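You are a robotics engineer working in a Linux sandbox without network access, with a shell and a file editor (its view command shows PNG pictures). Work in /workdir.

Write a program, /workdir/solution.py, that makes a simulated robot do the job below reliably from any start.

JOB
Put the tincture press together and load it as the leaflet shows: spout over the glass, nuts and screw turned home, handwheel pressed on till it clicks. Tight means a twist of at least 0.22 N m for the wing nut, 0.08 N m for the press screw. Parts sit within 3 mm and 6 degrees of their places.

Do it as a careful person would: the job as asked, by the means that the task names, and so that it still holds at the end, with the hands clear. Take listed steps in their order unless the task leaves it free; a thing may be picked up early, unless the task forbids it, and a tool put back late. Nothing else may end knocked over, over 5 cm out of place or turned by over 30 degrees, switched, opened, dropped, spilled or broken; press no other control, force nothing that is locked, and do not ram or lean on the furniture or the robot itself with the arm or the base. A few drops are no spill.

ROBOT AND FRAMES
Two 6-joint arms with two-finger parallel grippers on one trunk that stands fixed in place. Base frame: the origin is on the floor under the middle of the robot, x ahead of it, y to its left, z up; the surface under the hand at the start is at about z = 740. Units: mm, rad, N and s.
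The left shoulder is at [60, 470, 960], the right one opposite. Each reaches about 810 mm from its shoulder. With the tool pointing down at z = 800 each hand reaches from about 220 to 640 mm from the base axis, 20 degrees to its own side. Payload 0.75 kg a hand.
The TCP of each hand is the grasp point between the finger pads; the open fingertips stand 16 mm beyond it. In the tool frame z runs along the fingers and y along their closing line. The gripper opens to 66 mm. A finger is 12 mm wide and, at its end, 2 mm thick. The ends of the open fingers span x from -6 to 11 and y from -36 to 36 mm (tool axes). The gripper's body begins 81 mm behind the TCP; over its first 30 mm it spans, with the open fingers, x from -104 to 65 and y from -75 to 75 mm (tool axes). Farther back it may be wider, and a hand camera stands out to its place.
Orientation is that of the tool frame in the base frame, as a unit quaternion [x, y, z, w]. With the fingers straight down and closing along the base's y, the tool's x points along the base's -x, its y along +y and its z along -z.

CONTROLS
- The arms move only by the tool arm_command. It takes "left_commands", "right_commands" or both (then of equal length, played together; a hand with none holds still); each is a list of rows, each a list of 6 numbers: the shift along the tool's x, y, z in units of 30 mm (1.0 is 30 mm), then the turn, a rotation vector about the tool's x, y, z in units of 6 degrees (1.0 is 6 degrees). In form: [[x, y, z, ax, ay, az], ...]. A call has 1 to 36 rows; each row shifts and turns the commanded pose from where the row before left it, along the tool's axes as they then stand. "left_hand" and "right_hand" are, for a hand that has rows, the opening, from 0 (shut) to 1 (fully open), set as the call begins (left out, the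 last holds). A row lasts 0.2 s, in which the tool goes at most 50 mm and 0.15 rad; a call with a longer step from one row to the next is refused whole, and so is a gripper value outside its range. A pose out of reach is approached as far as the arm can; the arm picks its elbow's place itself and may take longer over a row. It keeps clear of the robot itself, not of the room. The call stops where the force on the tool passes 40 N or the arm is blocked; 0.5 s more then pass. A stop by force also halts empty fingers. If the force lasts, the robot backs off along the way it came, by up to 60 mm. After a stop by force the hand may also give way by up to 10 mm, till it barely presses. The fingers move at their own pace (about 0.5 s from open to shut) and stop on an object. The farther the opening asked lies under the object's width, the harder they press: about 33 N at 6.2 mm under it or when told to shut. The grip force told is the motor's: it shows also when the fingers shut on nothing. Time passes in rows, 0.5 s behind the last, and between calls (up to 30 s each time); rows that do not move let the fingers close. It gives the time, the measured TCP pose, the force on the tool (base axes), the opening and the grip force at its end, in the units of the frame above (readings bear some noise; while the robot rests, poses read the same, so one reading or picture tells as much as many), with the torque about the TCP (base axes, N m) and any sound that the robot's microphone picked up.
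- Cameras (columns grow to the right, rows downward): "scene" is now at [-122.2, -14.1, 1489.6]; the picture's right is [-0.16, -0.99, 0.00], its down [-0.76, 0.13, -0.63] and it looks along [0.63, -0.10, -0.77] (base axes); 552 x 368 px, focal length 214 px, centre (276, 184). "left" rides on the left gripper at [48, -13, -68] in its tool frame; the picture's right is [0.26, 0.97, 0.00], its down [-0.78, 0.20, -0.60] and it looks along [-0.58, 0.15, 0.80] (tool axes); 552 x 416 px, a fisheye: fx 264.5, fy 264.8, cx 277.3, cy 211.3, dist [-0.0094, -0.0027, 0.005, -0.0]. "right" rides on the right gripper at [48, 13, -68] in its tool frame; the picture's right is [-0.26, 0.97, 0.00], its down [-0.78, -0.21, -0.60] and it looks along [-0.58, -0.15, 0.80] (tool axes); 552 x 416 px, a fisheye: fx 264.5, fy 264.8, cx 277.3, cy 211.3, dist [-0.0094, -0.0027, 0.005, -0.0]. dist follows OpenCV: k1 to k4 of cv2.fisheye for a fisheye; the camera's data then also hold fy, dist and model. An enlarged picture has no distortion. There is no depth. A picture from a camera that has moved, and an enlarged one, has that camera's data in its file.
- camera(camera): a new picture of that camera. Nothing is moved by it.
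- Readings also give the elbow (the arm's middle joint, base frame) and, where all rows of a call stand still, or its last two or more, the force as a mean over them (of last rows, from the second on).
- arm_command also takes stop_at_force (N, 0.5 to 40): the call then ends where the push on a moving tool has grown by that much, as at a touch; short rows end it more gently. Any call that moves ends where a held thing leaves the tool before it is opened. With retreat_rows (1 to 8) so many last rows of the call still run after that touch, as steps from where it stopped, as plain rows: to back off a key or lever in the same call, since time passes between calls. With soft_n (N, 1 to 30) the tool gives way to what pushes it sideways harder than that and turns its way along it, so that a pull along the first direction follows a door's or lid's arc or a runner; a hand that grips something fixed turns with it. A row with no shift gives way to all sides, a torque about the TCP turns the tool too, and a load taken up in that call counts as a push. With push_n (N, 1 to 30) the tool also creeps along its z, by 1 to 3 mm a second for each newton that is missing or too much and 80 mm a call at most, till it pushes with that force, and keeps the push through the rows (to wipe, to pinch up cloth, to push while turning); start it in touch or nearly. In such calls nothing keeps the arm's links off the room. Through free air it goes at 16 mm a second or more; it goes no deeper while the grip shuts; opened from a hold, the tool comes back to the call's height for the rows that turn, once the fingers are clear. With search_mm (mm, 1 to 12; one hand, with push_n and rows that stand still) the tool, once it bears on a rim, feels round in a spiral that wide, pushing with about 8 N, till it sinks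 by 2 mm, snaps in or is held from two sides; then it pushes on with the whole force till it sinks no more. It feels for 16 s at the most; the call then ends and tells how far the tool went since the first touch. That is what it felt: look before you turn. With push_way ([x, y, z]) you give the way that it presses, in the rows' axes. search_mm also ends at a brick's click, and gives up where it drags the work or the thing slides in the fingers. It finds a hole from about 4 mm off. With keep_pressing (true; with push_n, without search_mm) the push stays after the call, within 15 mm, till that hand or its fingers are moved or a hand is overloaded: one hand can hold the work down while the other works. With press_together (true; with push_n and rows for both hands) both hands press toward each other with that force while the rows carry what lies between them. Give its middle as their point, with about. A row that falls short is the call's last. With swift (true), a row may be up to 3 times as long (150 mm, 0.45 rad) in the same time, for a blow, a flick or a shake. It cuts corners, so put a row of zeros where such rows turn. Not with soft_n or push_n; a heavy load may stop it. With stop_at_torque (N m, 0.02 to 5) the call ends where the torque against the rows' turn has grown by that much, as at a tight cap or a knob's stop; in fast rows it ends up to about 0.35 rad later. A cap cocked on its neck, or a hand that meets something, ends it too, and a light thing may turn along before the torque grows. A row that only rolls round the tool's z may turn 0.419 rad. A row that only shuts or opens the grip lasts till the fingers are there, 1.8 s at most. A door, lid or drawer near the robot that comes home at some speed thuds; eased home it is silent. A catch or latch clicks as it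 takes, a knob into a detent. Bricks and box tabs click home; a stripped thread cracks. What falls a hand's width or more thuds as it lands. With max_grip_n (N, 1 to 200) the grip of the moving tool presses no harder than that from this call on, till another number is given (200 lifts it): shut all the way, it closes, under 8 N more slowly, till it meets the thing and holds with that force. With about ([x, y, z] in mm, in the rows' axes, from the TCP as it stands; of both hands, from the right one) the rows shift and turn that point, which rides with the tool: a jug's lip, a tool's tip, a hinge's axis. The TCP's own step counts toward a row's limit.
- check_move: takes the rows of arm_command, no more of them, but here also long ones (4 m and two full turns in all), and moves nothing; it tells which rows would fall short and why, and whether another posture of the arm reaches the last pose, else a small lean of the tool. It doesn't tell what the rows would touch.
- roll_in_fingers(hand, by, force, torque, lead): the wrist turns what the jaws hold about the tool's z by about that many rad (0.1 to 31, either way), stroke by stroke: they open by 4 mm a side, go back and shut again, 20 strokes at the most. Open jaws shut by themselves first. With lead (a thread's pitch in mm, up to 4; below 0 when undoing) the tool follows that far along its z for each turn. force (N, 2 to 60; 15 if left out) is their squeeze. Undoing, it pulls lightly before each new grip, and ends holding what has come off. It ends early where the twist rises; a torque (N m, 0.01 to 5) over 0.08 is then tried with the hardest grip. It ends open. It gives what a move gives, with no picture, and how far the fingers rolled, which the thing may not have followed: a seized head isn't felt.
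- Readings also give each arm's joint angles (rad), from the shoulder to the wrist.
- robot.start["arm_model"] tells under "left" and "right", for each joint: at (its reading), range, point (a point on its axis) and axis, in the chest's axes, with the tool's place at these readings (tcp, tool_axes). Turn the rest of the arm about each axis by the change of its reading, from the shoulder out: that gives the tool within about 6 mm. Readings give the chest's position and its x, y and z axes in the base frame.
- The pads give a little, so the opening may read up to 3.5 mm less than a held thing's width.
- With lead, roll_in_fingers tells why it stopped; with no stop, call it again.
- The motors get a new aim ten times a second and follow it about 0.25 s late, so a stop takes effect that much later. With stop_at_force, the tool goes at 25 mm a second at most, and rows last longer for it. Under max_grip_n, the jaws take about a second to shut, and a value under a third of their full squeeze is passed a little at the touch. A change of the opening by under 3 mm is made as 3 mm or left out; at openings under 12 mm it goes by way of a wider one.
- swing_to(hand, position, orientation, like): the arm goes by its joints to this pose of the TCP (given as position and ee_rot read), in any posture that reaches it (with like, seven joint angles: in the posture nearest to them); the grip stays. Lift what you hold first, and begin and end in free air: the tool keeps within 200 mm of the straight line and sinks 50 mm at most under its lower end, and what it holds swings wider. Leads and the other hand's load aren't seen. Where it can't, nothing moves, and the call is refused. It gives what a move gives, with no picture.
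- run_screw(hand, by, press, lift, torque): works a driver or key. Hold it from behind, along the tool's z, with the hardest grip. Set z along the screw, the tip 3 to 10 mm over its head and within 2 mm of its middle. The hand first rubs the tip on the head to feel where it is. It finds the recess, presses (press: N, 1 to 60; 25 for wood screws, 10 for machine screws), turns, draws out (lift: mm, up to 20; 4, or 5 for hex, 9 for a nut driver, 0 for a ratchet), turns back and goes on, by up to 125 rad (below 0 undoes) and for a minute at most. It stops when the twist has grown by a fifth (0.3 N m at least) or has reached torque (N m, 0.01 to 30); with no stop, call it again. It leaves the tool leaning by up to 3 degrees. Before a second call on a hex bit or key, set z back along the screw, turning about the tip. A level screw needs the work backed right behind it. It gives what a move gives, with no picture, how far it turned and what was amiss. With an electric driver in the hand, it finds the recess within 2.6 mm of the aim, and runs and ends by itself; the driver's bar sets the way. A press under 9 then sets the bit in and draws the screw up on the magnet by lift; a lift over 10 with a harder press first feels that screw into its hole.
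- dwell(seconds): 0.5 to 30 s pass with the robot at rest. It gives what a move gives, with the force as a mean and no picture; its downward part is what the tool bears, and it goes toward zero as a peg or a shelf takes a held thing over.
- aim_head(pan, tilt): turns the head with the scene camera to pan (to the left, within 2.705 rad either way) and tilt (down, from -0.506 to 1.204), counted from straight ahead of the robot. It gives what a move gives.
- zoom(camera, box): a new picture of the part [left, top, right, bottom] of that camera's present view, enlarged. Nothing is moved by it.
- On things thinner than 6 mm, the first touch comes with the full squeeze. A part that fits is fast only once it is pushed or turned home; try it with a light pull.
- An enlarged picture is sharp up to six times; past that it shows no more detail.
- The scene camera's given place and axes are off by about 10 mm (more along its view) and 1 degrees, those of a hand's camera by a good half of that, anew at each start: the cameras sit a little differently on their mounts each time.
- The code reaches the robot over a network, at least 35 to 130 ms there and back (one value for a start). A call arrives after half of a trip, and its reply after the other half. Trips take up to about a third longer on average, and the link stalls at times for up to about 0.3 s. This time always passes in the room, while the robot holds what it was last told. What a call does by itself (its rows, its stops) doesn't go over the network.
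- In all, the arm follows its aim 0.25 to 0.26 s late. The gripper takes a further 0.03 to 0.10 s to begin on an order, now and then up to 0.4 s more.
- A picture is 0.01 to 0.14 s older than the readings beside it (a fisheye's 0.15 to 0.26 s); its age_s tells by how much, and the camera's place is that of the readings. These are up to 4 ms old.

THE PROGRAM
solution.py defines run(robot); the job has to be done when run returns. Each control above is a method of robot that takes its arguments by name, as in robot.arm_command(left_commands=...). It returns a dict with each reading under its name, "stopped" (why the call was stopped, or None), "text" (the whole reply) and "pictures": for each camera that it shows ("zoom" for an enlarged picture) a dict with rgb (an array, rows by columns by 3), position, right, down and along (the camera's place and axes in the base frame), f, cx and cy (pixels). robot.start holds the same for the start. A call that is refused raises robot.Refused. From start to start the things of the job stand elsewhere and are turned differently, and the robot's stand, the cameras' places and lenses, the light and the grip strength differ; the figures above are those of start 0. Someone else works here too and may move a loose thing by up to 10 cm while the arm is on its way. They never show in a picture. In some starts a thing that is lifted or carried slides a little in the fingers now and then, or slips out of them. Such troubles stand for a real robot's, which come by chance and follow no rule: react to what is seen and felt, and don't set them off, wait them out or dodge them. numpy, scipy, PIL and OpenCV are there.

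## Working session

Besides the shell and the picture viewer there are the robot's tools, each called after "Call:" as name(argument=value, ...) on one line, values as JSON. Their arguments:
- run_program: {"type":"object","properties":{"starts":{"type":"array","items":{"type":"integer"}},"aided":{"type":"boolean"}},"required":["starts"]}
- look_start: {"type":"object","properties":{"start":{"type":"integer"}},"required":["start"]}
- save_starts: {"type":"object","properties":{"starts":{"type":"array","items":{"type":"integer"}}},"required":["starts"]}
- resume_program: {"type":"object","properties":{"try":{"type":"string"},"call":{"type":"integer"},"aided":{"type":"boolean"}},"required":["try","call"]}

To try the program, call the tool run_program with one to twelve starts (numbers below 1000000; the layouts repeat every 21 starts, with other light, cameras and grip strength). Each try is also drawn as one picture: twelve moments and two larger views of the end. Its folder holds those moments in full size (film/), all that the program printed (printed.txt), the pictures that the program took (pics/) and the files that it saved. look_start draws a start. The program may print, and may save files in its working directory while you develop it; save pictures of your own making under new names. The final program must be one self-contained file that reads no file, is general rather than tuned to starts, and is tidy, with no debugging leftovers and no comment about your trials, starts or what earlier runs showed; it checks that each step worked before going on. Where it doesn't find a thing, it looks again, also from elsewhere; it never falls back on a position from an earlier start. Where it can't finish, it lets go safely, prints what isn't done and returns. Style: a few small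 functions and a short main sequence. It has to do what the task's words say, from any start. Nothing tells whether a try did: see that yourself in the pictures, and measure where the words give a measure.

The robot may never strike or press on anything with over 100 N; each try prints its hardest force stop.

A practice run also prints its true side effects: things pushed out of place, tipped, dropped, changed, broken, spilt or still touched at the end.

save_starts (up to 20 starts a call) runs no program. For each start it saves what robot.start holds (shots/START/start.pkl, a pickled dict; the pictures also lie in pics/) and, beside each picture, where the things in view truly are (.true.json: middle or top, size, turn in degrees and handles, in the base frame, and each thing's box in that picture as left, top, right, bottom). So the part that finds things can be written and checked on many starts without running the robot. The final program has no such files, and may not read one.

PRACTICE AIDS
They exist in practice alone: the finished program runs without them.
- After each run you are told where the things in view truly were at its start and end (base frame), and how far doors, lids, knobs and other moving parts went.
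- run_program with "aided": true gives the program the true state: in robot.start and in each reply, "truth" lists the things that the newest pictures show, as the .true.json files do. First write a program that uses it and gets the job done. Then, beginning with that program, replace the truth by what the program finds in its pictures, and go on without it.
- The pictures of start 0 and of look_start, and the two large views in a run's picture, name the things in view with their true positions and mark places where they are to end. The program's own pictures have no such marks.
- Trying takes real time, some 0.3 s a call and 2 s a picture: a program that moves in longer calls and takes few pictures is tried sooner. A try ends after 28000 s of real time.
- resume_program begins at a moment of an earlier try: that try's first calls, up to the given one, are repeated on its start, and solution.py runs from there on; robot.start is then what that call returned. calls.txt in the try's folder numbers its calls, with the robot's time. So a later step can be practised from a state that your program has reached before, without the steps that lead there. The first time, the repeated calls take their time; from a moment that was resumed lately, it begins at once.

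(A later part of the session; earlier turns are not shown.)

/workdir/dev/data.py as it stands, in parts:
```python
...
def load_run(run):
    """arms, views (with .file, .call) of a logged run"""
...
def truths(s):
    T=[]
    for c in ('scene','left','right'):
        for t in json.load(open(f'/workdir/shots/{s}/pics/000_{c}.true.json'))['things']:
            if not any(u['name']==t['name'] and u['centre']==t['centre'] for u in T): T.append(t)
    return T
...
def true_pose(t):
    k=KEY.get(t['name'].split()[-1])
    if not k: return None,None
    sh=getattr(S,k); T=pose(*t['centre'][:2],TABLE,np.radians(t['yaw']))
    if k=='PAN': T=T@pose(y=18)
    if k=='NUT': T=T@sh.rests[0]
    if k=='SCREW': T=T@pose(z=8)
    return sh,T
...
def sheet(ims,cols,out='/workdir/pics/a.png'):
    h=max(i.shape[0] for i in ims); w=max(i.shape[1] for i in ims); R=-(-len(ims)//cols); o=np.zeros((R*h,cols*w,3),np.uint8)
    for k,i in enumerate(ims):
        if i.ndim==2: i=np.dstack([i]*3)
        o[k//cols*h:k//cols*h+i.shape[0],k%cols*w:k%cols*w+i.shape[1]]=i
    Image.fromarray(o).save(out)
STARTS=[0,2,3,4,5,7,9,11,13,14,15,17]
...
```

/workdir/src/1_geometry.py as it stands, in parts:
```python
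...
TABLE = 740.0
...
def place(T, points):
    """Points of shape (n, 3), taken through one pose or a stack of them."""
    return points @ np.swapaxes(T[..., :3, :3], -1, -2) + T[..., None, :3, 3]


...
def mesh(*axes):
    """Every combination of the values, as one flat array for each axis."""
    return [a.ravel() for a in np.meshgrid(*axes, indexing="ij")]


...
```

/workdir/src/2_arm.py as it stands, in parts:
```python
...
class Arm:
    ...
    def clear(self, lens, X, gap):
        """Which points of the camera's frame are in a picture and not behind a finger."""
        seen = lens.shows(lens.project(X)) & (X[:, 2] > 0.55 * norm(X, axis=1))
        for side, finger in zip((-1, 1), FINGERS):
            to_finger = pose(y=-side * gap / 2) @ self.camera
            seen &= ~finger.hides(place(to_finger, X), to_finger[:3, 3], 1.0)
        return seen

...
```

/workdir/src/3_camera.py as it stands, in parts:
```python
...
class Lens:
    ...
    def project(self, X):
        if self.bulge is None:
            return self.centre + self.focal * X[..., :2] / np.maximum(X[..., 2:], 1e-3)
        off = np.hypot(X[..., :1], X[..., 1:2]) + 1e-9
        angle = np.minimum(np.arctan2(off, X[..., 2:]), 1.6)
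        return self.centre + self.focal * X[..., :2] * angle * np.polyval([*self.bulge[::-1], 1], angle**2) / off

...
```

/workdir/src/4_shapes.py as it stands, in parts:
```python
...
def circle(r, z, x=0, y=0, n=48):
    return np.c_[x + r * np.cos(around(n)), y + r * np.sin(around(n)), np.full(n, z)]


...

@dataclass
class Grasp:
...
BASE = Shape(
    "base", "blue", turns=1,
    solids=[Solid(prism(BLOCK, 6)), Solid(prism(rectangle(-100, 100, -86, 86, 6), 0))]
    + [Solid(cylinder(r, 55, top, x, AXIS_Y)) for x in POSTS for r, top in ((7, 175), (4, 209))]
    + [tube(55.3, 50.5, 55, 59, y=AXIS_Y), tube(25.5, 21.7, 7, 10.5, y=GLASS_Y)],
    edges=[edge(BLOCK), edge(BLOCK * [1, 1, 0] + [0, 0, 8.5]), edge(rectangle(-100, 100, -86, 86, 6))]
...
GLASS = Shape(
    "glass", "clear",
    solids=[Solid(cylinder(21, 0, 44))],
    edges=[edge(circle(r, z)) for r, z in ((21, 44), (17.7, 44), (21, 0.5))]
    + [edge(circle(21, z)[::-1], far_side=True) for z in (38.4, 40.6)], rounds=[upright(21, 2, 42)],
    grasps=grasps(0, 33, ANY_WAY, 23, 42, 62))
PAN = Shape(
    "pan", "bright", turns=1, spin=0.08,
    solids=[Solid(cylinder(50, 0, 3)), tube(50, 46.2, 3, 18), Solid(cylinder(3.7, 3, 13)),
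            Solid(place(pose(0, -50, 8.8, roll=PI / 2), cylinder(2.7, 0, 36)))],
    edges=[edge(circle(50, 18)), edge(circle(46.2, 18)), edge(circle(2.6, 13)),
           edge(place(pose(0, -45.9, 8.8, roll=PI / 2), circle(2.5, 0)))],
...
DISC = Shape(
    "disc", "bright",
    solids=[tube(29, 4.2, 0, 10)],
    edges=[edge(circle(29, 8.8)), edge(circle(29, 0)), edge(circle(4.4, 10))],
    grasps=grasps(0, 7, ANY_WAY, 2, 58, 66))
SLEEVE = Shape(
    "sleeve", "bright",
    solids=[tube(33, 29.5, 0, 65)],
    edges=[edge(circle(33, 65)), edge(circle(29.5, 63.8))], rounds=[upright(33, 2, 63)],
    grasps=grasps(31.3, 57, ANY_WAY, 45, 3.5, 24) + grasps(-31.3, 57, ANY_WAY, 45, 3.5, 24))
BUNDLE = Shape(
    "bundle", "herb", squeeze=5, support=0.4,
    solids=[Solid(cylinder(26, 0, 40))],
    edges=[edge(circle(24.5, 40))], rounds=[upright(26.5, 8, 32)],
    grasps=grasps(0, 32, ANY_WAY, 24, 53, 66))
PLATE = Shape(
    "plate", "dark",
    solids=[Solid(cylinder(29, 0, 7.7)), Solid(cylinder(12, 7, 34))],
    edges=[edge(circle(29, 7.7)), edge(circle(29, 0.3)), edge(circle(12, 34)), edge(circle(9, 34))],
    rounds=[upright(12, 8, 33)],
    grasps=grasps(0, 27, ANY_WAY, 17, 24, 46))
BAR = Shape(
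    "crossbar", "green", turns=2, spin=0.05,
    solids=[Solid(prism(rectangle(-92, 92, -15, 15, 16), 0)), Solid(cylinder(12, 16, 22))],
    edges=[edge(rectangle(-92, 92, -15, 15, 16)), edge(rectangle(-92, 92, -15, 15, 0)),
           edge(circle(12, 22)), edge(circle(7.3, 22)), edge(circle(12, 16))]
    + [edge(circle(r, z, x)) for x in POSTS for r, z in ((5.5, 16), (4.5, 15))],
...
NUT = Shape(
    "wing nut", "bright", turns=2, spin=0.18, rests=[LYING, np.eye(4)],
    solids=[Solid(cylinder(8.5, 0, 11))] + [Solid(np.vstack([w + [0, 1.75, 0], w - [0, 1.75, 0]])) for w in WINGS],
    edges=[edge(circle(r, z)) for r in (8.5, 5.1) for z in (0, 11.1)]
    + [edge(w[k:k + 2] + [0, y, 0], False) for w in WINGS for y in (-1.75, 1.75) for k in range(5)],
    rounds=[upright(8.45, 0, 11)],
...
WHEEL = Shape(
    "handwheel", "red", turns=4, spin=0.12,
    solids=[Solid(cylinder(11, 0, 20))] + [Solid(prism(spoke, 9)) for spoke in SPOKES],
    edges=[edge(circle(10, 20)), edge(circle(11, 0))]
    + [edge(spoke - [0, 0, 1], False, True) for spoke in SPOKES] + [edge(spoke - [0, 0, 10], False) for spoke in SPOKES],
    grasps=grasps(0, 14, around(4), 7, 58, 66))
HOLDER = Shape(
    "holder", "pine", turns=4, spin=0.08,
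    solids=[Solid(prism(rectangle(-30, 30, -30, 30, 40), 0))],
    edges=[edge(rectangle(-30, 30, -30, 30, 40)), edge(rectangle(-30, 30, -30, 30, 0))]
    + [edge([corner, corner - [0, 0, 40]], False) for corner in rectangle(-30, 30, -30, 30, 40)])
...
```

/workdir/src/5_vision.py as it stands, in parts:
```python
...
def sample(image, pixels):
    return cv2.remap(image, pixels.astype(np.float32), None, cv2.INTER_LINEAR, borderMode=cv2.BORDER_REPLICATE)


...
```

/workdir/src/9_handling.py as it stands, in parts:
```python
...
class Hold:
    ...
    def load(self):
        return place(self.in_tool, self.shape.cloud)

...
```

```bash
cd /workdir && for f in e5 e6 e6b e7 x1 x2; do echo "#### $f"; cat dev/$f.py; done; ls shots/0 shots/0/pics; cat shots/0/pics/000_scene.true.json | head -c 2500
```

```text
#### e5
DQ={'right':np.radians([0.35,0.1,0.04,-0.56,-1.35,4.45]),'left':np.radians([-1.29,0.04,-0.44,2.64,0.63,-1.55])}
def rdp(h,p,R):
    q=ik(h,pose(p,R))-DQ[h]-[0,0.012,0.011,0,0,0]; T=fk(h,q); return T[:3,3],T[:3,:3]
def run(robot):
    b=Bot(robot); T=truth(robot)
    h='right'
    b.swing('left',[250,500,1000],down(0))
    R=down(0.74,-0.4); P=np.array([539,-36,890.])
    a=rdp(h,P-R[:,2]*30-np.array([np.cos(.74),np.sin(.74),0])*50,R)
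    b.swing(h,a[0]+[0,0,90],a[1]); b.go(h,*a)
    b.go(h,*rdp(h,P,R),step=10,still=2); b.show(h,'at')
    b.call('camera',camera=h)
    b.call('arm_command',right_commands=[[0]*6]*3,right_hand=0); b.show(h,'shut')
    for i in range(6):
        p,R=b.pose(h); b.go(h,p+[0,0,6],step=3,still=2); b.show(h,'up')
    b.call('camera',camera='scene')
    p,R=b.pose(h); b.go(h,p+[0,0,-26],step=3,still=2); b.show(h,'dn')
    for i in range(6):
        p,R=b.pose(h); b.go(h,p+[-18,0,0],step=4,still=2); b.show(h,'drag')
        o=b.call('camera',camera=h); print([(t['centre'],t['yaw'],t['tilt']) for t in o['truth'] if 'base' in t['name']])
    b.call('arm_command',right_commands=[[0]*6]*3,right_hand=1)
    p,R=b.pose(h); b.go(h,p+[-20,-20,110])
    b.save()
#### e6
DQ={'right':np.radians([0.35,0.1,0.04,-0.56,-1.35,4.45]),'left':np.radians([-1.29,0.04,-0.44,2.64,0.63,-1.55])}
def rdp(h,p,R):
    q=ik(h,pose(p,R))-DQ[h]-[0,0.012,0.011,0,0,0]; T=fk(h,q); return T[:3,3],T[:3,:3]
def run(robot):
    b=Bot(robot); T=truth(robot)
    b.swing('left',[250,450,1000],down(0)); b.swing('right',[250,-450,1000],down(0))
    def shot(h,c,w):
        p=b.call('camera',camera=h)['pictures'][h]
        u,v=project(p,c); b.call('zoom',camera=h,box=[max(0,u-w),max(0,v-w),min(552,u+w),min(416,v+w)])
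    def view(h,P,yaw,c,w,pitch=0):
        p,R=b.pose(h); b.go(h,[p[0],p[1],max(p[2],960)])
        a=rdp(h,np.array(P,float),down(yaw,pitch)); b.swing(h,[a[0][0],a[0][1],max(960,P[2])],a[1]); b.go(h,*a,still=2); shot(h,c,w)
    view('right',[375,-165,830],0.2,[452,-149,815],130)      # screw
    view('right',[345,-260,785],0.15,[413,-249,750],60)      # wheel
    view('right',[290,-160,785],1.55,[293,-83,757],70)       # plate
    view('right',[500,-270,800],0.75,[570,-203,751],110)       # bar
    view('right',[265,-290,780],2.3,[205,-255,748],55)       # nut
    view('right',[430,-130,985],0.7,[539,-36,935],50,-0.4)       # stud
    b.go('right',[380,-150,1020]); b.swing('right',[250,-450,1000],down(0))
    view('left',[330,330,800],-2.35,[267,266,762],70)       # glass
    view('left',[310,205,800],-1.7,[300,112,750],130)       # pan
    view('left',[280,195,780],2.97,[222,205,748],55)       # nut
    view('left',[380,440,830],0.3,[465,472,772],90)       # sleeve
    view('left',[330,420,800],3.0,[244,432,760],80)       # bundle
    view('left',[465,290,790],-0.45,[531,258,745],70)       # disc
    # the right gripper, seen by the left camera
    p,R=b.pose('left'); b.go('left',[400,300,960])
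    b.swing('left',*rdp('left',np.array([330,150,1090.]),down(-1.57,-0.9)))
    for yaw,g in ((0,1),(1.57,1),(1.57,0),(0,0)):
        b.swing('right',*rdp('right',np.array([330,-170,980.]),down(yaw)))
        b.call('arm_command',right_commands=[[0]*6]*3,right_hand=g)
        shot('left',[330,-170,1070],90)
        b.call('zoom',camera='right',box=[126,40,426,340])
    b.save()
#### e6b
DQ={'right':np.radians([0.35,0.1,0.04,-0.56,-1.35,4.45]),'left':np.radians([-1.29,0.04,-0.44,2.64,0.63,-1.55])}
def rdp(h,p,R):
    q=ik(h,pose(p,R))-DQ[h]-[0,0.012,0.011,0,0,0]; T=fk(h,q); return T[:3,3],T[:3,:3]
def run(robot):
    b=Bot(robot); T=truth(robot)
    b.swing('left',[250,450,1000],down(0)); b.swing('right',[250,-450,1000],down(0))
    def shot(h,c,w):
        p=b.call('camera',camera=h)['pictures'][h]
        u,v=project(p,c); b.call('zoom',camera=h,box=[max(0,u-w),max(0,v-w),min(552,u+w),min(416,v+w)])
    def view(h,P,yaw,c,w,pitch=0):
        p,R=b.pose(h); b.go(h,[p[0],p[1],max(p[2],960)])
        a=rdp(h,np.array(P,float),down(yaw,pitch)); b.swing(h,[a[0][0],a[0][1],max(960,P[2])],a[1]); b.go(h,*a,still=2); shot(h,c,w)
    view('left',[300,350,810],2.1,[244,432,760],80)
    view('left',[465,290,790],-0.45,[531,258,745],70)
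    # the right gripper, seen by the left camera
    p,R=b.pose('left'); b.go('left',[400,300,960])
    b.swing('left',*rdp('left',np.array([330,150,1090.]),down(-1.57,-0.9)))
    for yaw,g in ((0,1),(1.57,1),(1.57,0),(0,0)):
        b.swing('right',*rdp('right',np.array([330,-170,980.]),down(yaw)))
        b.call('arm_command',right_commands=[[0]*6]*3,right_hand=g)
        shot('left',[330,-170,1070],90)
        b.call('zoom',camera='right',box=[126,40,426,340])
    b.save()
#### e7
DQ={'right':np.radians([0.35,0.1,0.04,-0.56,-1.35,4.45]),'left':np.radians([-1.29,0.04,-0.44,2.64,0.63,-1.55])}
def rdp(h,p,R):
    q=ik(h,pose(p,R))-DQ[h]-[0,0.012,0.011,0,0,0]; T=fk(h,q); return T[:3,3],T[:3,:3]
def run(robot):
    b=Bot(robot); T=truth(robot)
    h='right'
    b.swing('left',[250,500,1000],down(0))
    R=down(0.74,-0.4); P=np.array([539,-36,890.])
    a=rdp(h,P-R[:,2]*30-np.array([np.cos(.74),np.sin(.74),0])*50,R)
    b.swing(h,a[0]+[0,0,90],a[1]); b.go(h,*a)
    b.go(h,*rdp(h,P,R),step=10,still=2); b.show(h,'at')
    b.call('arm_command',right_commands=[[0]*6]*3,right_hand=0); b.show(h,'shut')
    for i in range(3):
        p,R=b.pose(h); b.go(h,p+[-55,0,0],step=6,still=2); b.show(h,'drag')
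        o=b.call('camera',camera=h); print([(t['centre'],t['yaw'],t['tilt']) for t in o['truth'] if 'base' in t['name']])
    p,R=b.pose(h); b.go(h,p+[15,0,0],step=6)
    b.call('arm_command',right_commands=[[0]*6]*3,right_hand=1)
    p,R=b.pose(h); b.go(h,p+[-20,-20,110])
    b.swing(h,[250,-500,1000],down(0))
    # fingertip length: come down on the bare table, shut and open
    for g in (0,1):
        b.swing(h,*rdp(h,np.array([330,-380,800.]),down(0.3))); b.call('arm_command',right_commands=[[0]*6]*3,right_hand=g)
        b.go(h,b.pose(h)[0]-[0,0,30],step=5,still=1)
        for i in range(9):
            b.go(h,b.pose(h)[0]-[0,0,4],step=2,still=2); t=fk(h,rq(b.last,h)+DQ[h]); print(g,t[:3,3],t[:3,2],b.last[h+'_force'])
        b.go(h,b.pose(h)[0]+[0,0,70],step=10)
    b.save()
#### x1
def vantage(arm, point, used, far=(300, 460), steep=0.75, off=0.3):
    n = 6000
    cam = pose(*point, RANDOM.uniform(-PI, PI, n), PI - steep * np.sqrt(RANDOM.random(n))) @ pose(z=-RANDOM.uniform(*far, n), yaw=RANDOM.uniform(-PI, PI, n)) @ pose(pitch=RANDOM.uniform(-off, off, n), roll=RANDOM.uniform(-off - 0.15, off - 0.25, n))
    tool = cam @ inv(arm.camera); q = arm.inverse(tool)
    P = place(tool, np.array([[0, 36, 16], [0, -36, 16], [-116, 25, -100], [-116, -25, -100], [0, 80, -75], [0, -80, -75], [66, 0, -73]]))
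    ok = arm.allows(q, 0.05) & (P[..., 2].min(1) > TABLE + 290) & (abs(P[..., 1]).max(1) < 620) & (P[..., 0].min(1) > 130) & (np.hypot(P[..., 0] - 60, abs(P[..., 1]) - 470).min(1) > 150)
    q = q[ok]; cam = cam[ok]
    if used: score = np.min([norm((q - u) * [1, 1, 1, 1.5, 1.5, 0.5], axis=1) for u in used], 0) - norm(cam[:, :3, 3] - point, axis=1) / 300
    else: score = -norm(cam[:, :2, 3] - point[:2], axis=1) - 0.5 * cam[:, 2, 3] - 20 * abs(q - arm.joints).max(1) + 400 * -cam[:, 2, 2]
    print(arm.name, point, ok.sum(), q[score.argmax()], cam[score.argmax(), :3, 3])
    return q[score.argmax()]
def zoom(arm, pts):
    uv = arm.lens.project(place(inv(arm.tool @ arm.camera), pts)); lo, hi = uv.min(0), uv.max(0); c = (lo + hi) / 2; w = min((hi - lo).max() / 2 + 22, 207)
    c = np.clip(c, w, arm.lens.size - w)
    return arm.robot.zoom(camera=arm.name, box=[float(v) for v in np.r_[c - w, c + w]])
def run(robot):
    t0 = time.time(); robot = Logged(robot)
    arms = [Arm(robot, n) for n in ('left', 'right')]
    b = robot.truth['tincture press base']; B = pose(*b['centre'][:2], TABLE, np.radians(b['yaw']))
    box = place(B, np.c_[tuple(mesh([-100, 100], [-86, 86], [0]))].tolist() + [[75, 27, 209], [-75, 27, 209]])
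    home = lambda a: a.inverse(pose(290, -430 * a.side, 1070, 0, PI))
    def go(a, q):
        z = min(a.forward(np.linspace(a.joints, q, 20))[:, 2, 3]); path = [q]
        if z < 1035: path = [(a.joints + q) / 2 - np.array([0, (1060 - z) / 400, 0, 0, 0, 0]), q]
        a.follow(path); a.follow([q]) if abs(a.joints - q).max() > 0.03 else 0
    for a in arms: go(a, home(a))
    for a in arms:
        for x, y in ((300, 480), (520, 420), (560, 120), (300, 130)):
            go(a, vantage(a, np.array([x, -a.side * y, TABLE]), [], (340, 480), 0.6, 0.15)); robot.camera(camera=a.name)
        used = [a.joints]
        for i in range(5):
            used.append(vantage(a, B[:3, 3] + [0, 0, 80], used, (300, 520), 0.95)); go(a, used[-1]); zoom(a, box)
        go(a, home(a))
    robot.camera(camera='scene')
    robot.save(); print('real', time.time() - t0)
#### x2
def run(robot):
    t0 = time.time(); robot = Logged(robot); b = Bench(robot); notes = []
    try:
        views = b.survey_views(); fill_truth(b, robot)
        n = b.sight_base(b.arms, 5)
        for p in b.parts + [b.holder]:
            if p.pose is None: continue
            arm = min(b.arms, key=lambda a: norm(a.shoulder[:2] - p.pose[:2, 3])); used = []
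            q, c = b.vantages(arm, p.corners.mean(0), (130, 190) if p.shape is not BAR else (170, 230), 0.9, 6000)
            for k in range(2):
                cams = (arm.forward(q) @ arm.camera)[:, :3, 3]
                i = np.argmin(c + (-norm(cams - used[0], axis=1) / 10 if used else 0)); used.append(cams[i])
                if not np.isfinite(c[i]): break
                b.travel(arm, arm.forward(q[i])); e = [untwist(inv(arm.forward(q[i])) @ arm.tool)]
                G = pose(*RANDOM.normal(0, 2, 3)) @ arm.forward(q[i])
                for _ in range(3): arm.glide(G); e.append(untwist(inv(G) @ arm.tool))
                arm.look(p.corners); notes.append((len(robot.log) - 1, p.shape.name, p.pose, e))
        for a in b.arms: b.park(a)
    except Exception: import traceback; traceback.print_exc()
    robot.save(); pickle.dump((notes, [(a.offsets, a.mount_error) for a in b.arms], b.bases), open('notes.pkl', 'wb')); print('real %d' % (time.time() - t0))
shots/0:
pics
start.pkl

shots/0/pics:
000_left.json
000_left.png
000_left.true.json
000_right.json
000_right.png
000_right.true.json
000_scene.json
000_scene.png
000_scene.true.json
{"time_s": 0.0, "things": [{"name": "tincture press base", "centre": [608.0, -79.0, 844.0], "size": [200.0, 172.0, 209.0], "yaw": 93.0, "tilt": 0, "foot_top_z": [740.0, 949.0], "box": [240, 125, 285, 176]}, {"name": "dram glass", "centre": [322.0, 360.0, 762.0], "size": [42.0, 42.0, 44.0], "yaw": 3.0, "tilt": 0, "foot_top_z": [740.0, 784.0], "box": [145, 215, 162, 230]}, {"name": "spouted drip pan", "centre": [405.0, 95.0, 749.0], "size": [100.0, 136.0, 18.0], "yaw": 114.0, "tilt": 0, "foot_top_z": [740.0, 758.0], "box": [214, 187, 240, 212]}, {"name": "grooved drain disc", "centre": [266.0, 125.0, 745.0], "size": [58.0, 58.0, 10.0], "yaw":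 -76.0, "tilt": 0, "foot_top_z": [740.0, 750.0], "box": [210, 222, 226, 237]}, {"name": "perforated sleeve", "centre": [325.0, 261.0, 772.0], "size": [66.0, 66.0, 65.0], "yaw": -2.0, "tilt": 0, "foot_top_z": [740.0, 805.0], "box": [168, 205, 192, 229]}, {"name": "muslin herb bundle", "centre": [412.0, 358.0, 760.0], "size": [54.0, 54.0, 40.0], "yaw": -26.0, "tilt": 0, "foot_top_z": [740.0, 780.0], "box": [150, 195, 167, 211]}, {"name": "black press plate", "centre": [373.0, -337.0, 757.0], "size": [58.0, 58.0, 34.0], "yaw": -75.0, "tilt": 0, "foot_top_z": [740.0, 774.0], "box": [321, 185, 334, 198]}, {"name": "green crossbar", "centre": [332.0, -155.0, 751.0], "size": [184.0, 30.0, 22.0], "yaw": 94.0, "tilt": 0, "foot_top_z": [740.0, 762.0], "box": [265, 197, 311, 213]}, {"name": "wing nut", "centre": [377.0, -9.0, 748.0], "size": [40.0, 17.0, 22.0], "yaw": -178.0, "tilt": 90, "foot_top_z": [740.0, 757.0]}, {"name": "wing nut", "centre": [438.0, -98.0, 748.0], "size": [40.0, 17.0, 22.0], "yaw": -107.0, "tilt": 90, "foot_top_z": [740.0, 757.0], "box": [265, 183, 275, 189]}, {"name": "press screw", "centre": [468.0, -268.0, 803.0], "size": [22.0, 25.0, 110.0], "yaw": -73.0, "tilt": 0, "foot_top_z": [748.0, 858.0], "box": [306, 159, 312, 173]}, {"name": "red handwheel", "centre": [234.0, -338.0, 750.0], "size": [58.0, 58.0, 20.0], "yaw": -23.0, "tilt": 0, "foot_top_z": [740.0, 760.0], "box": [331, 212, 347, 224]}, {"name": "press screw holder", "centre": [468.0, -268.0, 760.0], "size": [60.0, 60.0, 40.0], "yaw": -73.0, "tilt": 0, "foot_top_z": [740.0, 780.0], "box": [297, 166, 317, 184]}]}
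```

```bash
cd /workdir && rm -f pics/a.png && cat > dev/t23.py <<'E'
from data import *
ims=[]
for s in STARTS:
    fs=[f for f in sorted(glob.glob(f'/workdir/runs/014_start{s}/pics/*.png')) if '/000_' not in f]
    ims.append(np.array(Image.open(fs[int(sys.argv[1])]).convert('RGB')))
sheet([cv2.resize(i,None,fx=.8,fy=.8,interpolation=cv2.INTER_AREA) for i in ims],4)
E
cd dev && python3 t23.py 1 && ls ../runs/014_start0/pics ../runs/015_start1/pics | head -70 | tr '\n' ' '; cat t3.py t4.py | head -40; ls *.pkl
```

```text
../runs/014_start0/pics: 000_left.json 000_left.png 000_right.json 000_right.png 000_scene.json 000_scene.png 005_left.json 005_left.png 008_left.json 008_left.png 010_left.json 010_left.png 013_left.json 013_left.png 017_zoom.json 017_zoom.png 019_zoom.json 019_zoom.png 023_zoom.json 023_zoom.png 025_zoom.json 025_zoom.png 028_zoom.json 028_zoom.png 032_right.json 032_right.png 034_right.json 034_right.png 037_right.json 037_right.png 039_right.json 039_right.png 043_zoom.json 043_zoom.png 047_zoom.json 047_zoom.png 050_zoom.json 050_zoom.png 052_zoom.json 052_zoom.png 055_zoom.json 055_zoom.png 057_scene.json 057_scene.png  ../runs/015_start1/pics: 000_left.json 000_left.png 000_right.json 000_right.png 000_scene.json 000_scene.png 004_left.json 004_left.png 006_left.json 006_left.png 009_left.json 009_left.png 011_left.json 011_left.png 015_right.json 015_right.png 018_right.json 018_right.png 020_right.json 020_right.png 023_right.json 023_right.png 031_zoom.json from data import *
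arms,views,log=load_run('/workdir/runs/012_start6')
a=arms['right']; a.mount_error=np.r_[0.34,0.91,-4.9,np.radians([0.36,-0.23,0.04])]
v=[v for v in views if '022' in v.file][0]; w=[v for v in views if '033' in v.file][0]; print(v.gap,w.gap,untwist(a.mount))
def ray(v,uv): return a.camera[:3,:3]@np.r_[(np.array(uv)-v.centre)/v.focal,1]
e=a.camera[:3,3]
for n,(l,r) in dict(A=((156,284),(402,223)),B=((172,313),(401,257))).items():
    dl,dr=ray(v,l),ray(v,r); dl/=dl[2]; dr/=dr[2]; t=v.gap/(dr[1]-dl[1]); print(n,e+t*dl,e+t*dr)
d=ray(w,(824-552,256)); print('shut',e+d/d[2]*t)
for n,pts in dict(outerL=[(100,314),(0,371)],outerR=[(480,231),(551,238)],innerL=[(150,430),(125,550)],innerR=[(470,390),(551,540)]).items():
    for p in pts:
        d=ray(v,p); print(n,[ (e+d*(z-e[2])/d[2]).round(1).tolist() for z in (0,-10,-20,-30)])
from data import *
cal=pickle.load(open('cal14.pkl','rb')); ims=[]; res={}
for s in STARTS:
    arms,views,log=load_run(f'/workdir/runs/014_start{s}')
    for a,(o,m) in zip(arms.values(),cal[s][0]):
        a.mount_error=np.r_[0,0,0,m[3:]]; line=[]
        for v in [v for v in views if v.arm is a and v.bulge is not None]:
            T=search([v],OPEN_FINGERS,v.tool,[6,4,7,0,0,0]); T,sup=fit([v],OPEN_FINGERS,T,[5,5,5,0,0,0],(1.5,1,.6,.6))
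            line.append(np.r_[-(inv(v.tool)@T)[:3,3],sup])
        line=np.array(line); res[s,a.name]=np.median(line,0)[:3]
        print(s,a.name,'gap',v.gap,'fingers',np.median(line,0),'spread',np.ptp(line,axis=0),'base',m[:3],'given',a.mount[:3,3])
        if len(ims)<4: ims.append(overlay(v,[(OPEN_FINGERS,T)],1.4))
sheet(ims,2); pickle.dump(res,open('fing14.pkl','wb'))
basefits.pkl
cal14.pkl
fing14.pkl
poses7.pkl
```

View /workdir/pics/a.png

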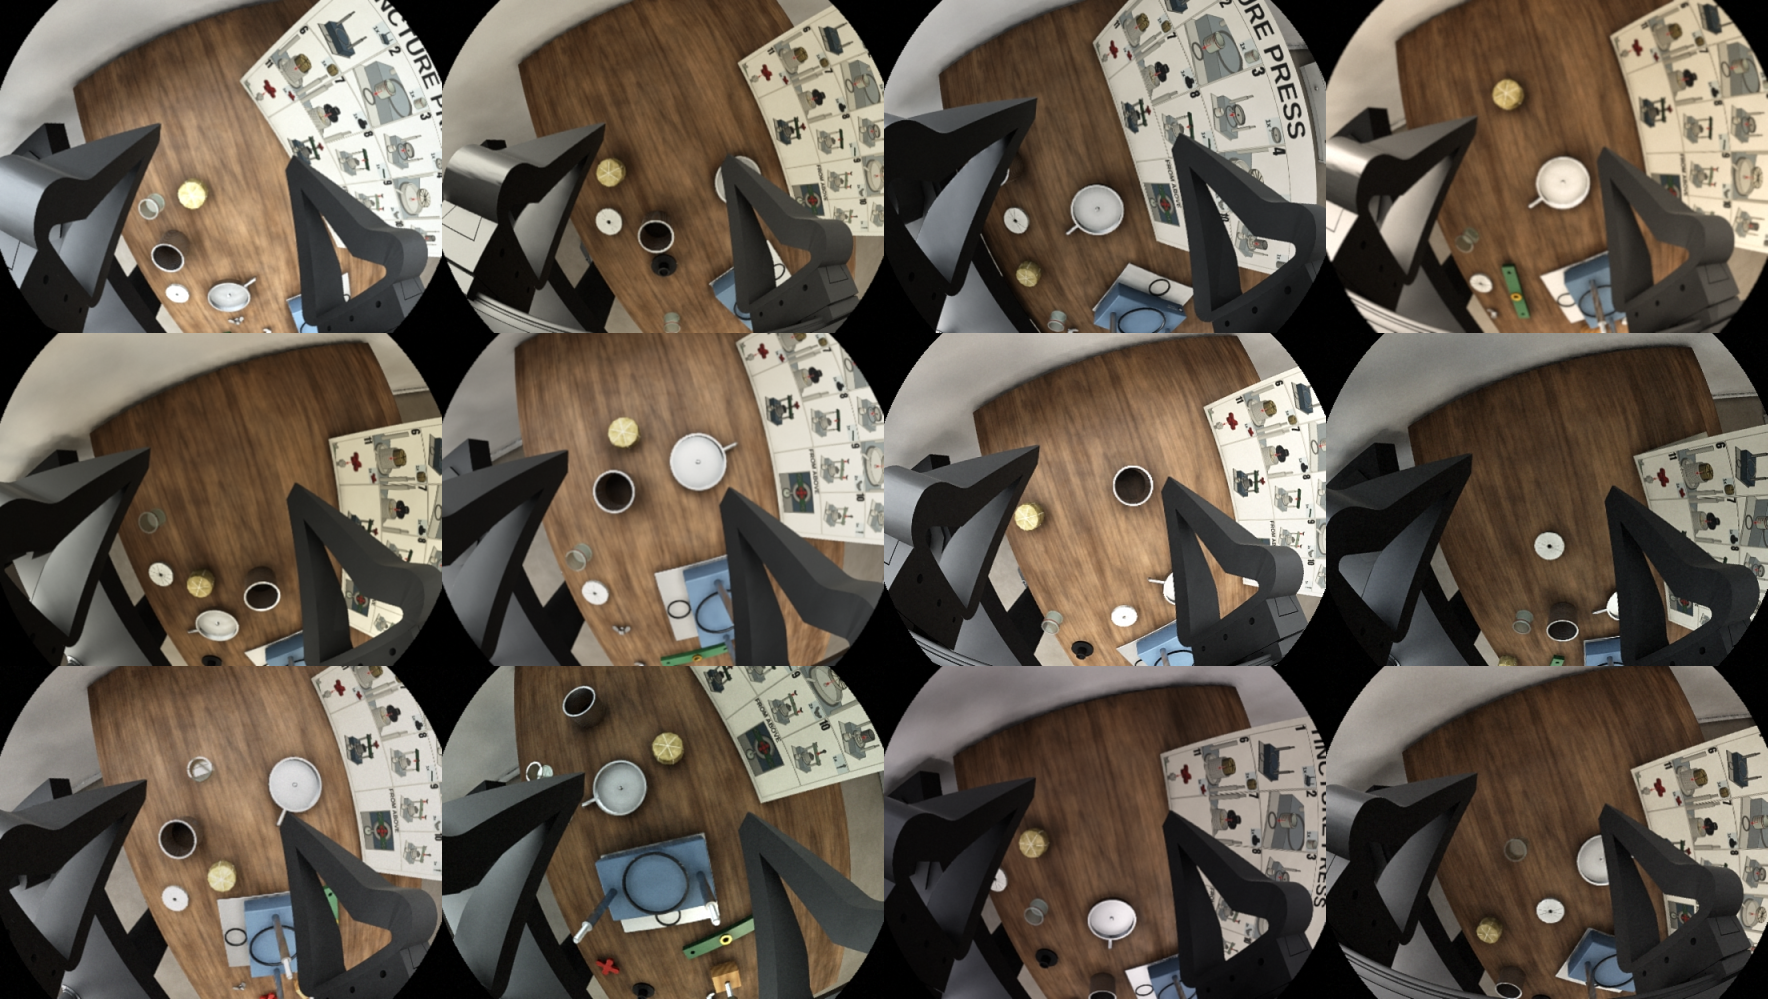

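```bash
cd /workdir/dev && cat > t24.py <<'E'
from data import *
cal=pickle.load(open('cal14.pkl','rb'))
def survey(s):
    arms,views,log=load_run(f'/workdir/runs/014_start{s}')
    for a,(o,m) in zip(arms.values(),cal[s][0]): a.offsets,a.mount_error=o,m
    return [v for v in views if v.bulge is not None]
if __name__=='__main__':
  spots={BASE:[('blue',[(-75,0,54),(70,60,54),(0,26,55),(-70,60,54)]),('strip',[(-60,-60,6),(60,-60,6)])],BAR:[('green',[(-45,0,16),(45,0,16)])],WHEEL:[('red',[(0,0,20),(18,0,19),(0,18,19)])],
       HOLDER:[('pine',[(20,20,40),(-20,20,40),(20,-20,40),(-20,-20,40)])],PAN:[('pan',[(20,0,3),(-20,0,3),(0,20,3)])],DISC:[('disc',[(15,5,10),(-15,5,10)])],SLEEVE:[('rim',circle(31.3,65,n=8)),('inside',[(0,0,65)])],
       BUNDLE:[('herb',circle(12,40,n=6))],PLATE:[('dark',circle(20,8,n=6))],GLASS:[('clear',circle(10,25,n=6))],NUT:[('nut',[(0,0,5),(13,0,13),(-13,0,13)])]}
  st={}
  for s in STARTS:
    for v in survey(s):
        P=np.c_[tuple(mesh(np.arange(220,600,10),np.arange(-500,500,10),[TABLE]))]; X=place(inv(v.pose),P); ok=v.arm.clear(v,X,66)
        lg=np.log(cv2.GaussianBlur(v.rgb,(0,0),.7)+0.03); F=np.dstack([lg[...,1],lg[...,0]-lg[...,1],lg[...,1]-lg[...,2]])
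        w=sample(F,v.project(X[ok])[None])[0]; m=np.median(w,0); st.setdefault('wood abs',[]).append(m); st.setdefault('wood',[]).extend(w[::20]-m)
        F-=m; like=np.exp(-np.sum(F[...,1:]**2,-1)/0.02).astype(np.float32); F[...,0]-=cv2.GaussianBlur(like*F[...,0],(0,0),30)/(cv2.GaussianBlur(like,(0,0),30)+.01)
        st.setdefault('wood2',[]).extend(sample(F,v.project(X[ok])[None])[0][::20])
        for t in truths(s):
            sh,T=true_pose(t)
            for n,p in spots.get(sh.name if 0 else None,[]) if 0 else next((x for k,x in zip(spots.keys(),spots.values()) if k is sh),[]):
                X=place(inv(v.pose)@T,np.array(p,float)); ok=v.arm.clear(v,X,66)
                if ok.all(): st.setdefault(n,[]).extend(sample(F,v.project(X)[None])[0])
  for n,x in st.items(): print('%9s'%n,len(x),*[np.percentile(x,p,0) for p in (10,50,90)])
E
sed -i 's/^@dataclass$/@dataclass(eq=False)/' ../src/4_shapes.py && python3 t24.py
```

```text
Traceback (most recent call last):
  File "/workdir/dev/t24.py", line 13, in <module>
    for v in survey(s):
             ~~~~~~^^^
  File "/workdir/dev/t24.py", line 5, in survey
    for a,(o,m) in zip(arms.values(),cal[s][0]): a.offsets,a.mount_error=o,m
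          ^^^^^
ValueError: too many values to unpack (expected 2)
```

```bash
cd /workdir/dev && sed -i 's/for a,(o,m) in zip(arms.values(),cal\[s\]\[0\]): a.offsets,a.mount_error=o,m/for a,c in zip(arms.values(),cal[s][0]): a.offsets,a.mount_error=c[0],c[1]/' t24.py && python3 -c "
import pickle; c=pickle.load(open('cal14.pkl','rb')); print(c[0])" && python3 t24.py
```

```text
([(array([-0.00186291,  0.00604174, -0.00798587,  0.00065068, -0.00810227,
       -0.04108547]), array([ 5.68895387e+00, -3.47546646e+00, -2.75666312e+00, -1.63567822e-04,
       -2.54085132e-03,  8.25394665e-04]), array([[ 2.56551429e-01,  9.66529198e-01, -1.63540926e-03,
         1.85643295e+00],
       [-7.75010813e-01,  2.04703967e-01, -5.97875008e-01,
         2.49113569e+00],
       [-5.77528877e-01,  1.54653147e-01,  8.01587675e-01,
         9.01064597e+01],
       [ 0.00000000e+00,  0.00000000e+00,  0.00000000e+00,
         1.00000000e+00]])), (array([ 0.02587273,  0.00698197, -0.00833706, -0.07903037, -0.00570744,
        0.04121754]), array([ 1.11991766e+00, -4.38384496e+00,  6.42360677e+00, -1.30781451e-02,
        4.86393558e-03,  8.34081570e-04]), array([[-2.58110262e-01,  9.66110742e-01, -3.02107545e-03,
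         3.92333408e+00],
       [-7.74163005e-01, -2.08697388e-01, -5.97592705e-01,
         2.64505468e+00],
       [-5.77971222e-01, -1.51906005e-01,  8.01794133e-01,
         7.87989206e+01],
       [ 0.00000000e+00,  0.00000000e+00,  0.00000000e+00,
         1.00000000e+00]]))], array([[-5.64964026e-02, -9.98402803e-01,  0.00000000e+00,
         6.11910239e+02],
       [ 9.98402803e-01, -5.64964026e-02,  0.00000000e+00,
        -7.96591702e+01],
       [ 0.00000000e+00,  0.00000000e+00,  1.00000000e+00,
         7.40000000e+02],
       [ 0.00000000e+00,  0.00000000e+00,  0.00000000e+00,
         1.00000000e+00]]), [(13, array([[-2.09104658e-01,  9.09038065e-01, -3.60451160e-01,
         6.96523562e+01],
       [ 9.25987083e-01,  6.55704961e-02, -3.71817740e-01,
         1.46493058e+01],
       [-3.14361518e-01, -4.11521940e-01, -8.55468602e-01,
         4.64988289e+02],
       [ 0.00000000e+00,  0.00000000e+00,  0.00000000e+00,
         1.00000000e+00]])), (15, array([[ 7.70587623e-02,  6.06244684e-01, -7.91536058e-01,
         9.12953681e+01],
       [ 9.83681039e-01,  8.32312390e-02,  1.59512303e-01,
        -9.89856192e+01],
       [ 1.62584013e-01, -7.90910832e-01, -5.89937704e-01,
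         5.09621460e+02],
       [ 0.00000000e+00,  0.00000000e+00,  0.00000000e+00,
         1.00000000e+00]])), (18, array([[-7.40037328e-01,  1.82460604e-01,  6.47342940e-01,
        -9.08573832e+01],
       [ 1.05889106e-01,  9.82102286e-01, -1.55764556e-01,
        -3.46325806e+01],
       [-6.64177876e-01, -4.67250204e-02, -7.46112942e-01,
         4.76988350e+02],
       [ 0.00000000e+00,  0.00000000e+00,  0.00000000e+00,
         1.00000000e+00]])), (20, array([[-4.53775112e-01,  5.84015555e-01, -6.73063132e-01,
         1.84771931e+02],
       [ 8.91018402e-01,  2.86168415e-01, -3.52411473e-01,
         3.39817378e+01],
       [-1.32043720e-02, -7.59627191e-01, -6.50224711e-01,
         4.37684768e+02],
       [ 0.00000000e+00,  0.00000000e+00,  0.00000000e+00,
         1.00000000e+00]])), (22, array([[-5.43625901e-02, -9.65586557e-01,  2.54336999e-01,
        -6.85718319e+01],
       [-2.72040212e-01,  2.59400523e-01,  9.26663635e-01,
        -2.38939352e+02],
       [-9.60749099e-01, -1.88140556e-02, -2.76780056e-01,
         4.15229990e+02],
       [ 0.00000000e+00,  0.00000000e+00,  0.00000000e+00,
         1.00000000e+00]])), (34, array([[-5.41237224e-01,  1.10274405e-01, -8.33607715e-01,
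         1.52157082e+02],
       [ 1.49759608e-02,  9.92470341e-01,  1.21566207e-01,
        -1.51478078e+02],
       [ 8.40736574e-01,  5.33120802e-02, -5.38813358e-01,
         4.26092810e+02],
       [ 0.00000000e+00,  0.00000000e+00,  0.00000000e+00,
         1.00000000e+00]])), (37, array([[-3.20456441e-01,  5.62818879e-01, -7.61933448e-01,
         9.22381428e+01],
       [ 4.81660282e-01,  7.89422598e-01,  3.80546100e-01,
        -1.83093334e+02],
       [ 8.15666011e-01, -2.45044631e-01, -5.24063056e-01,
         4.41401049e+02],
       [ 0.00000000e+00,  0.00000000e+00,  0.00000000e+00,
         1.00000000e+00]])), (39, array([[ 9.35072665e-02, -5.31571546e-01,  8.41836138e-01,
        -1.48773120e+02],
       [-9.53627527e-01,  1.95151473e-01,  2.29151571e-01,
        -1.24951258e+02],
       [-2.86096018e-01, -8.24225451e-01, -4.88673178e-01,
         4.58125326e+02],
       [ 0.00000000e+00,  0.00000000e+00,  0.00000000e+00,
         1.00000000e+00]])), (41, array([[-9.19524313e-01, -3.92720918e-01,  1.56626435e-02,
        -9.69821863e+01],
       [-3.87558606e-01,  9.12624235e-01,  1.30058959e-01,
        -8.52233020e+01],
       [-6.53709820e-02,  1.13522183e-01, -9.91382544e-01,
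         3.90556046e+02],
       [ 0.00000000e+00,  0.00000000e+00,  0.00000000e+00,
         1.00000000e+00]])), (43, array([[ 6.01098958e-01,  2.80032014e-02,  7.98683832e-01,
        -1.35263468e+02],
       [-2.44658234e-01, -9.44954250e-01,  2.17264388e-01,
        -3.32855456e+01],
       [ 7.60803780e-01, -3.26001973e-01, -5.61159801e-01,
         4.79846230e+02],
       [ 0.00000000e+00,  0.00000000e+00,  0.00000000e+00,
         1.00000000e+00]]))])
 wood abs 96 [-1.22  0.16  0.2 ] [-0.85  0.23  0.27] [-0.51  0.29  0.37]
     wood 8860 [-0.37 -0.26 -0.27] [ 0. -0. -0.] [0.34 0.05 0.06]
    wood2 8860 [-0.21 -0.26 -0.27] [ 0.06 -0.   -0.  ] [0.45 0.05 0.06]
    clear 258 [-0.04 -0.26 -0.27] [ 0.3  -0.21 -0.18] [ 0.83 -0.11 -0.05]
      pan 108 [ 0.49 -0.28 -0.31] [ 0.85 -0.25 -0.27] [ 1.1  -0.18 -0.22]
     disc 96 [ 0.55 -0.26 -0.28] [ 1.03 -0.24 -0.25] [ 1.19 -0.16 -0.19]
      rim 200 [-0.6  -0.25 -0.29] [ 0.4  -0.18 -0.22] [ 0.88 -0.03 -0.06]
   inside 35 [-1.41 -0.17 -0.18] [-0.89 -0.06 -0.11] [-0.68  0.01 -0.04]
     herb 192 [ 0.63 -0.19 -0.06] [ 0.85 -0.17  0.02] [ 1.   -0.15  0.09]
      nut 249 [-0.03 -0.26 -0.3 ] [ 0.51 -0.21 -0.25] [ 0.87 -0.12 -0.16]
     blue 144 [ 0.36 -0.47 -0.47] [ 0.51 -0.42 -0.42] [ 0.67 -0.26 -0.26]
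    strip 92 [ 0.21 -0.43 -0.42] [ 0.66 -0.25 -0.27] [ 1.   -0.18 -0.2 ]
     pine 164 [ 0.42 -0.16 -0.03] [ 0.56 -0.07  0.1 ] [0.7  0.03 0.16]
    green 86 [ 0.33 -0.7  -0.08] [ 0.44 -0.62  0.03] [ 0.53 -0.46  0.1 ]
      red 111 [-0.42  0.46 -0.18] [-0.26  0.72 -0.13] [ 0.03  0.94 -0.06]
     dark 210 [-1.29 -0.27 -0.3 ] [-0.94 -0.21 -0.25] [-0.42 -0.14 -0.17]
```

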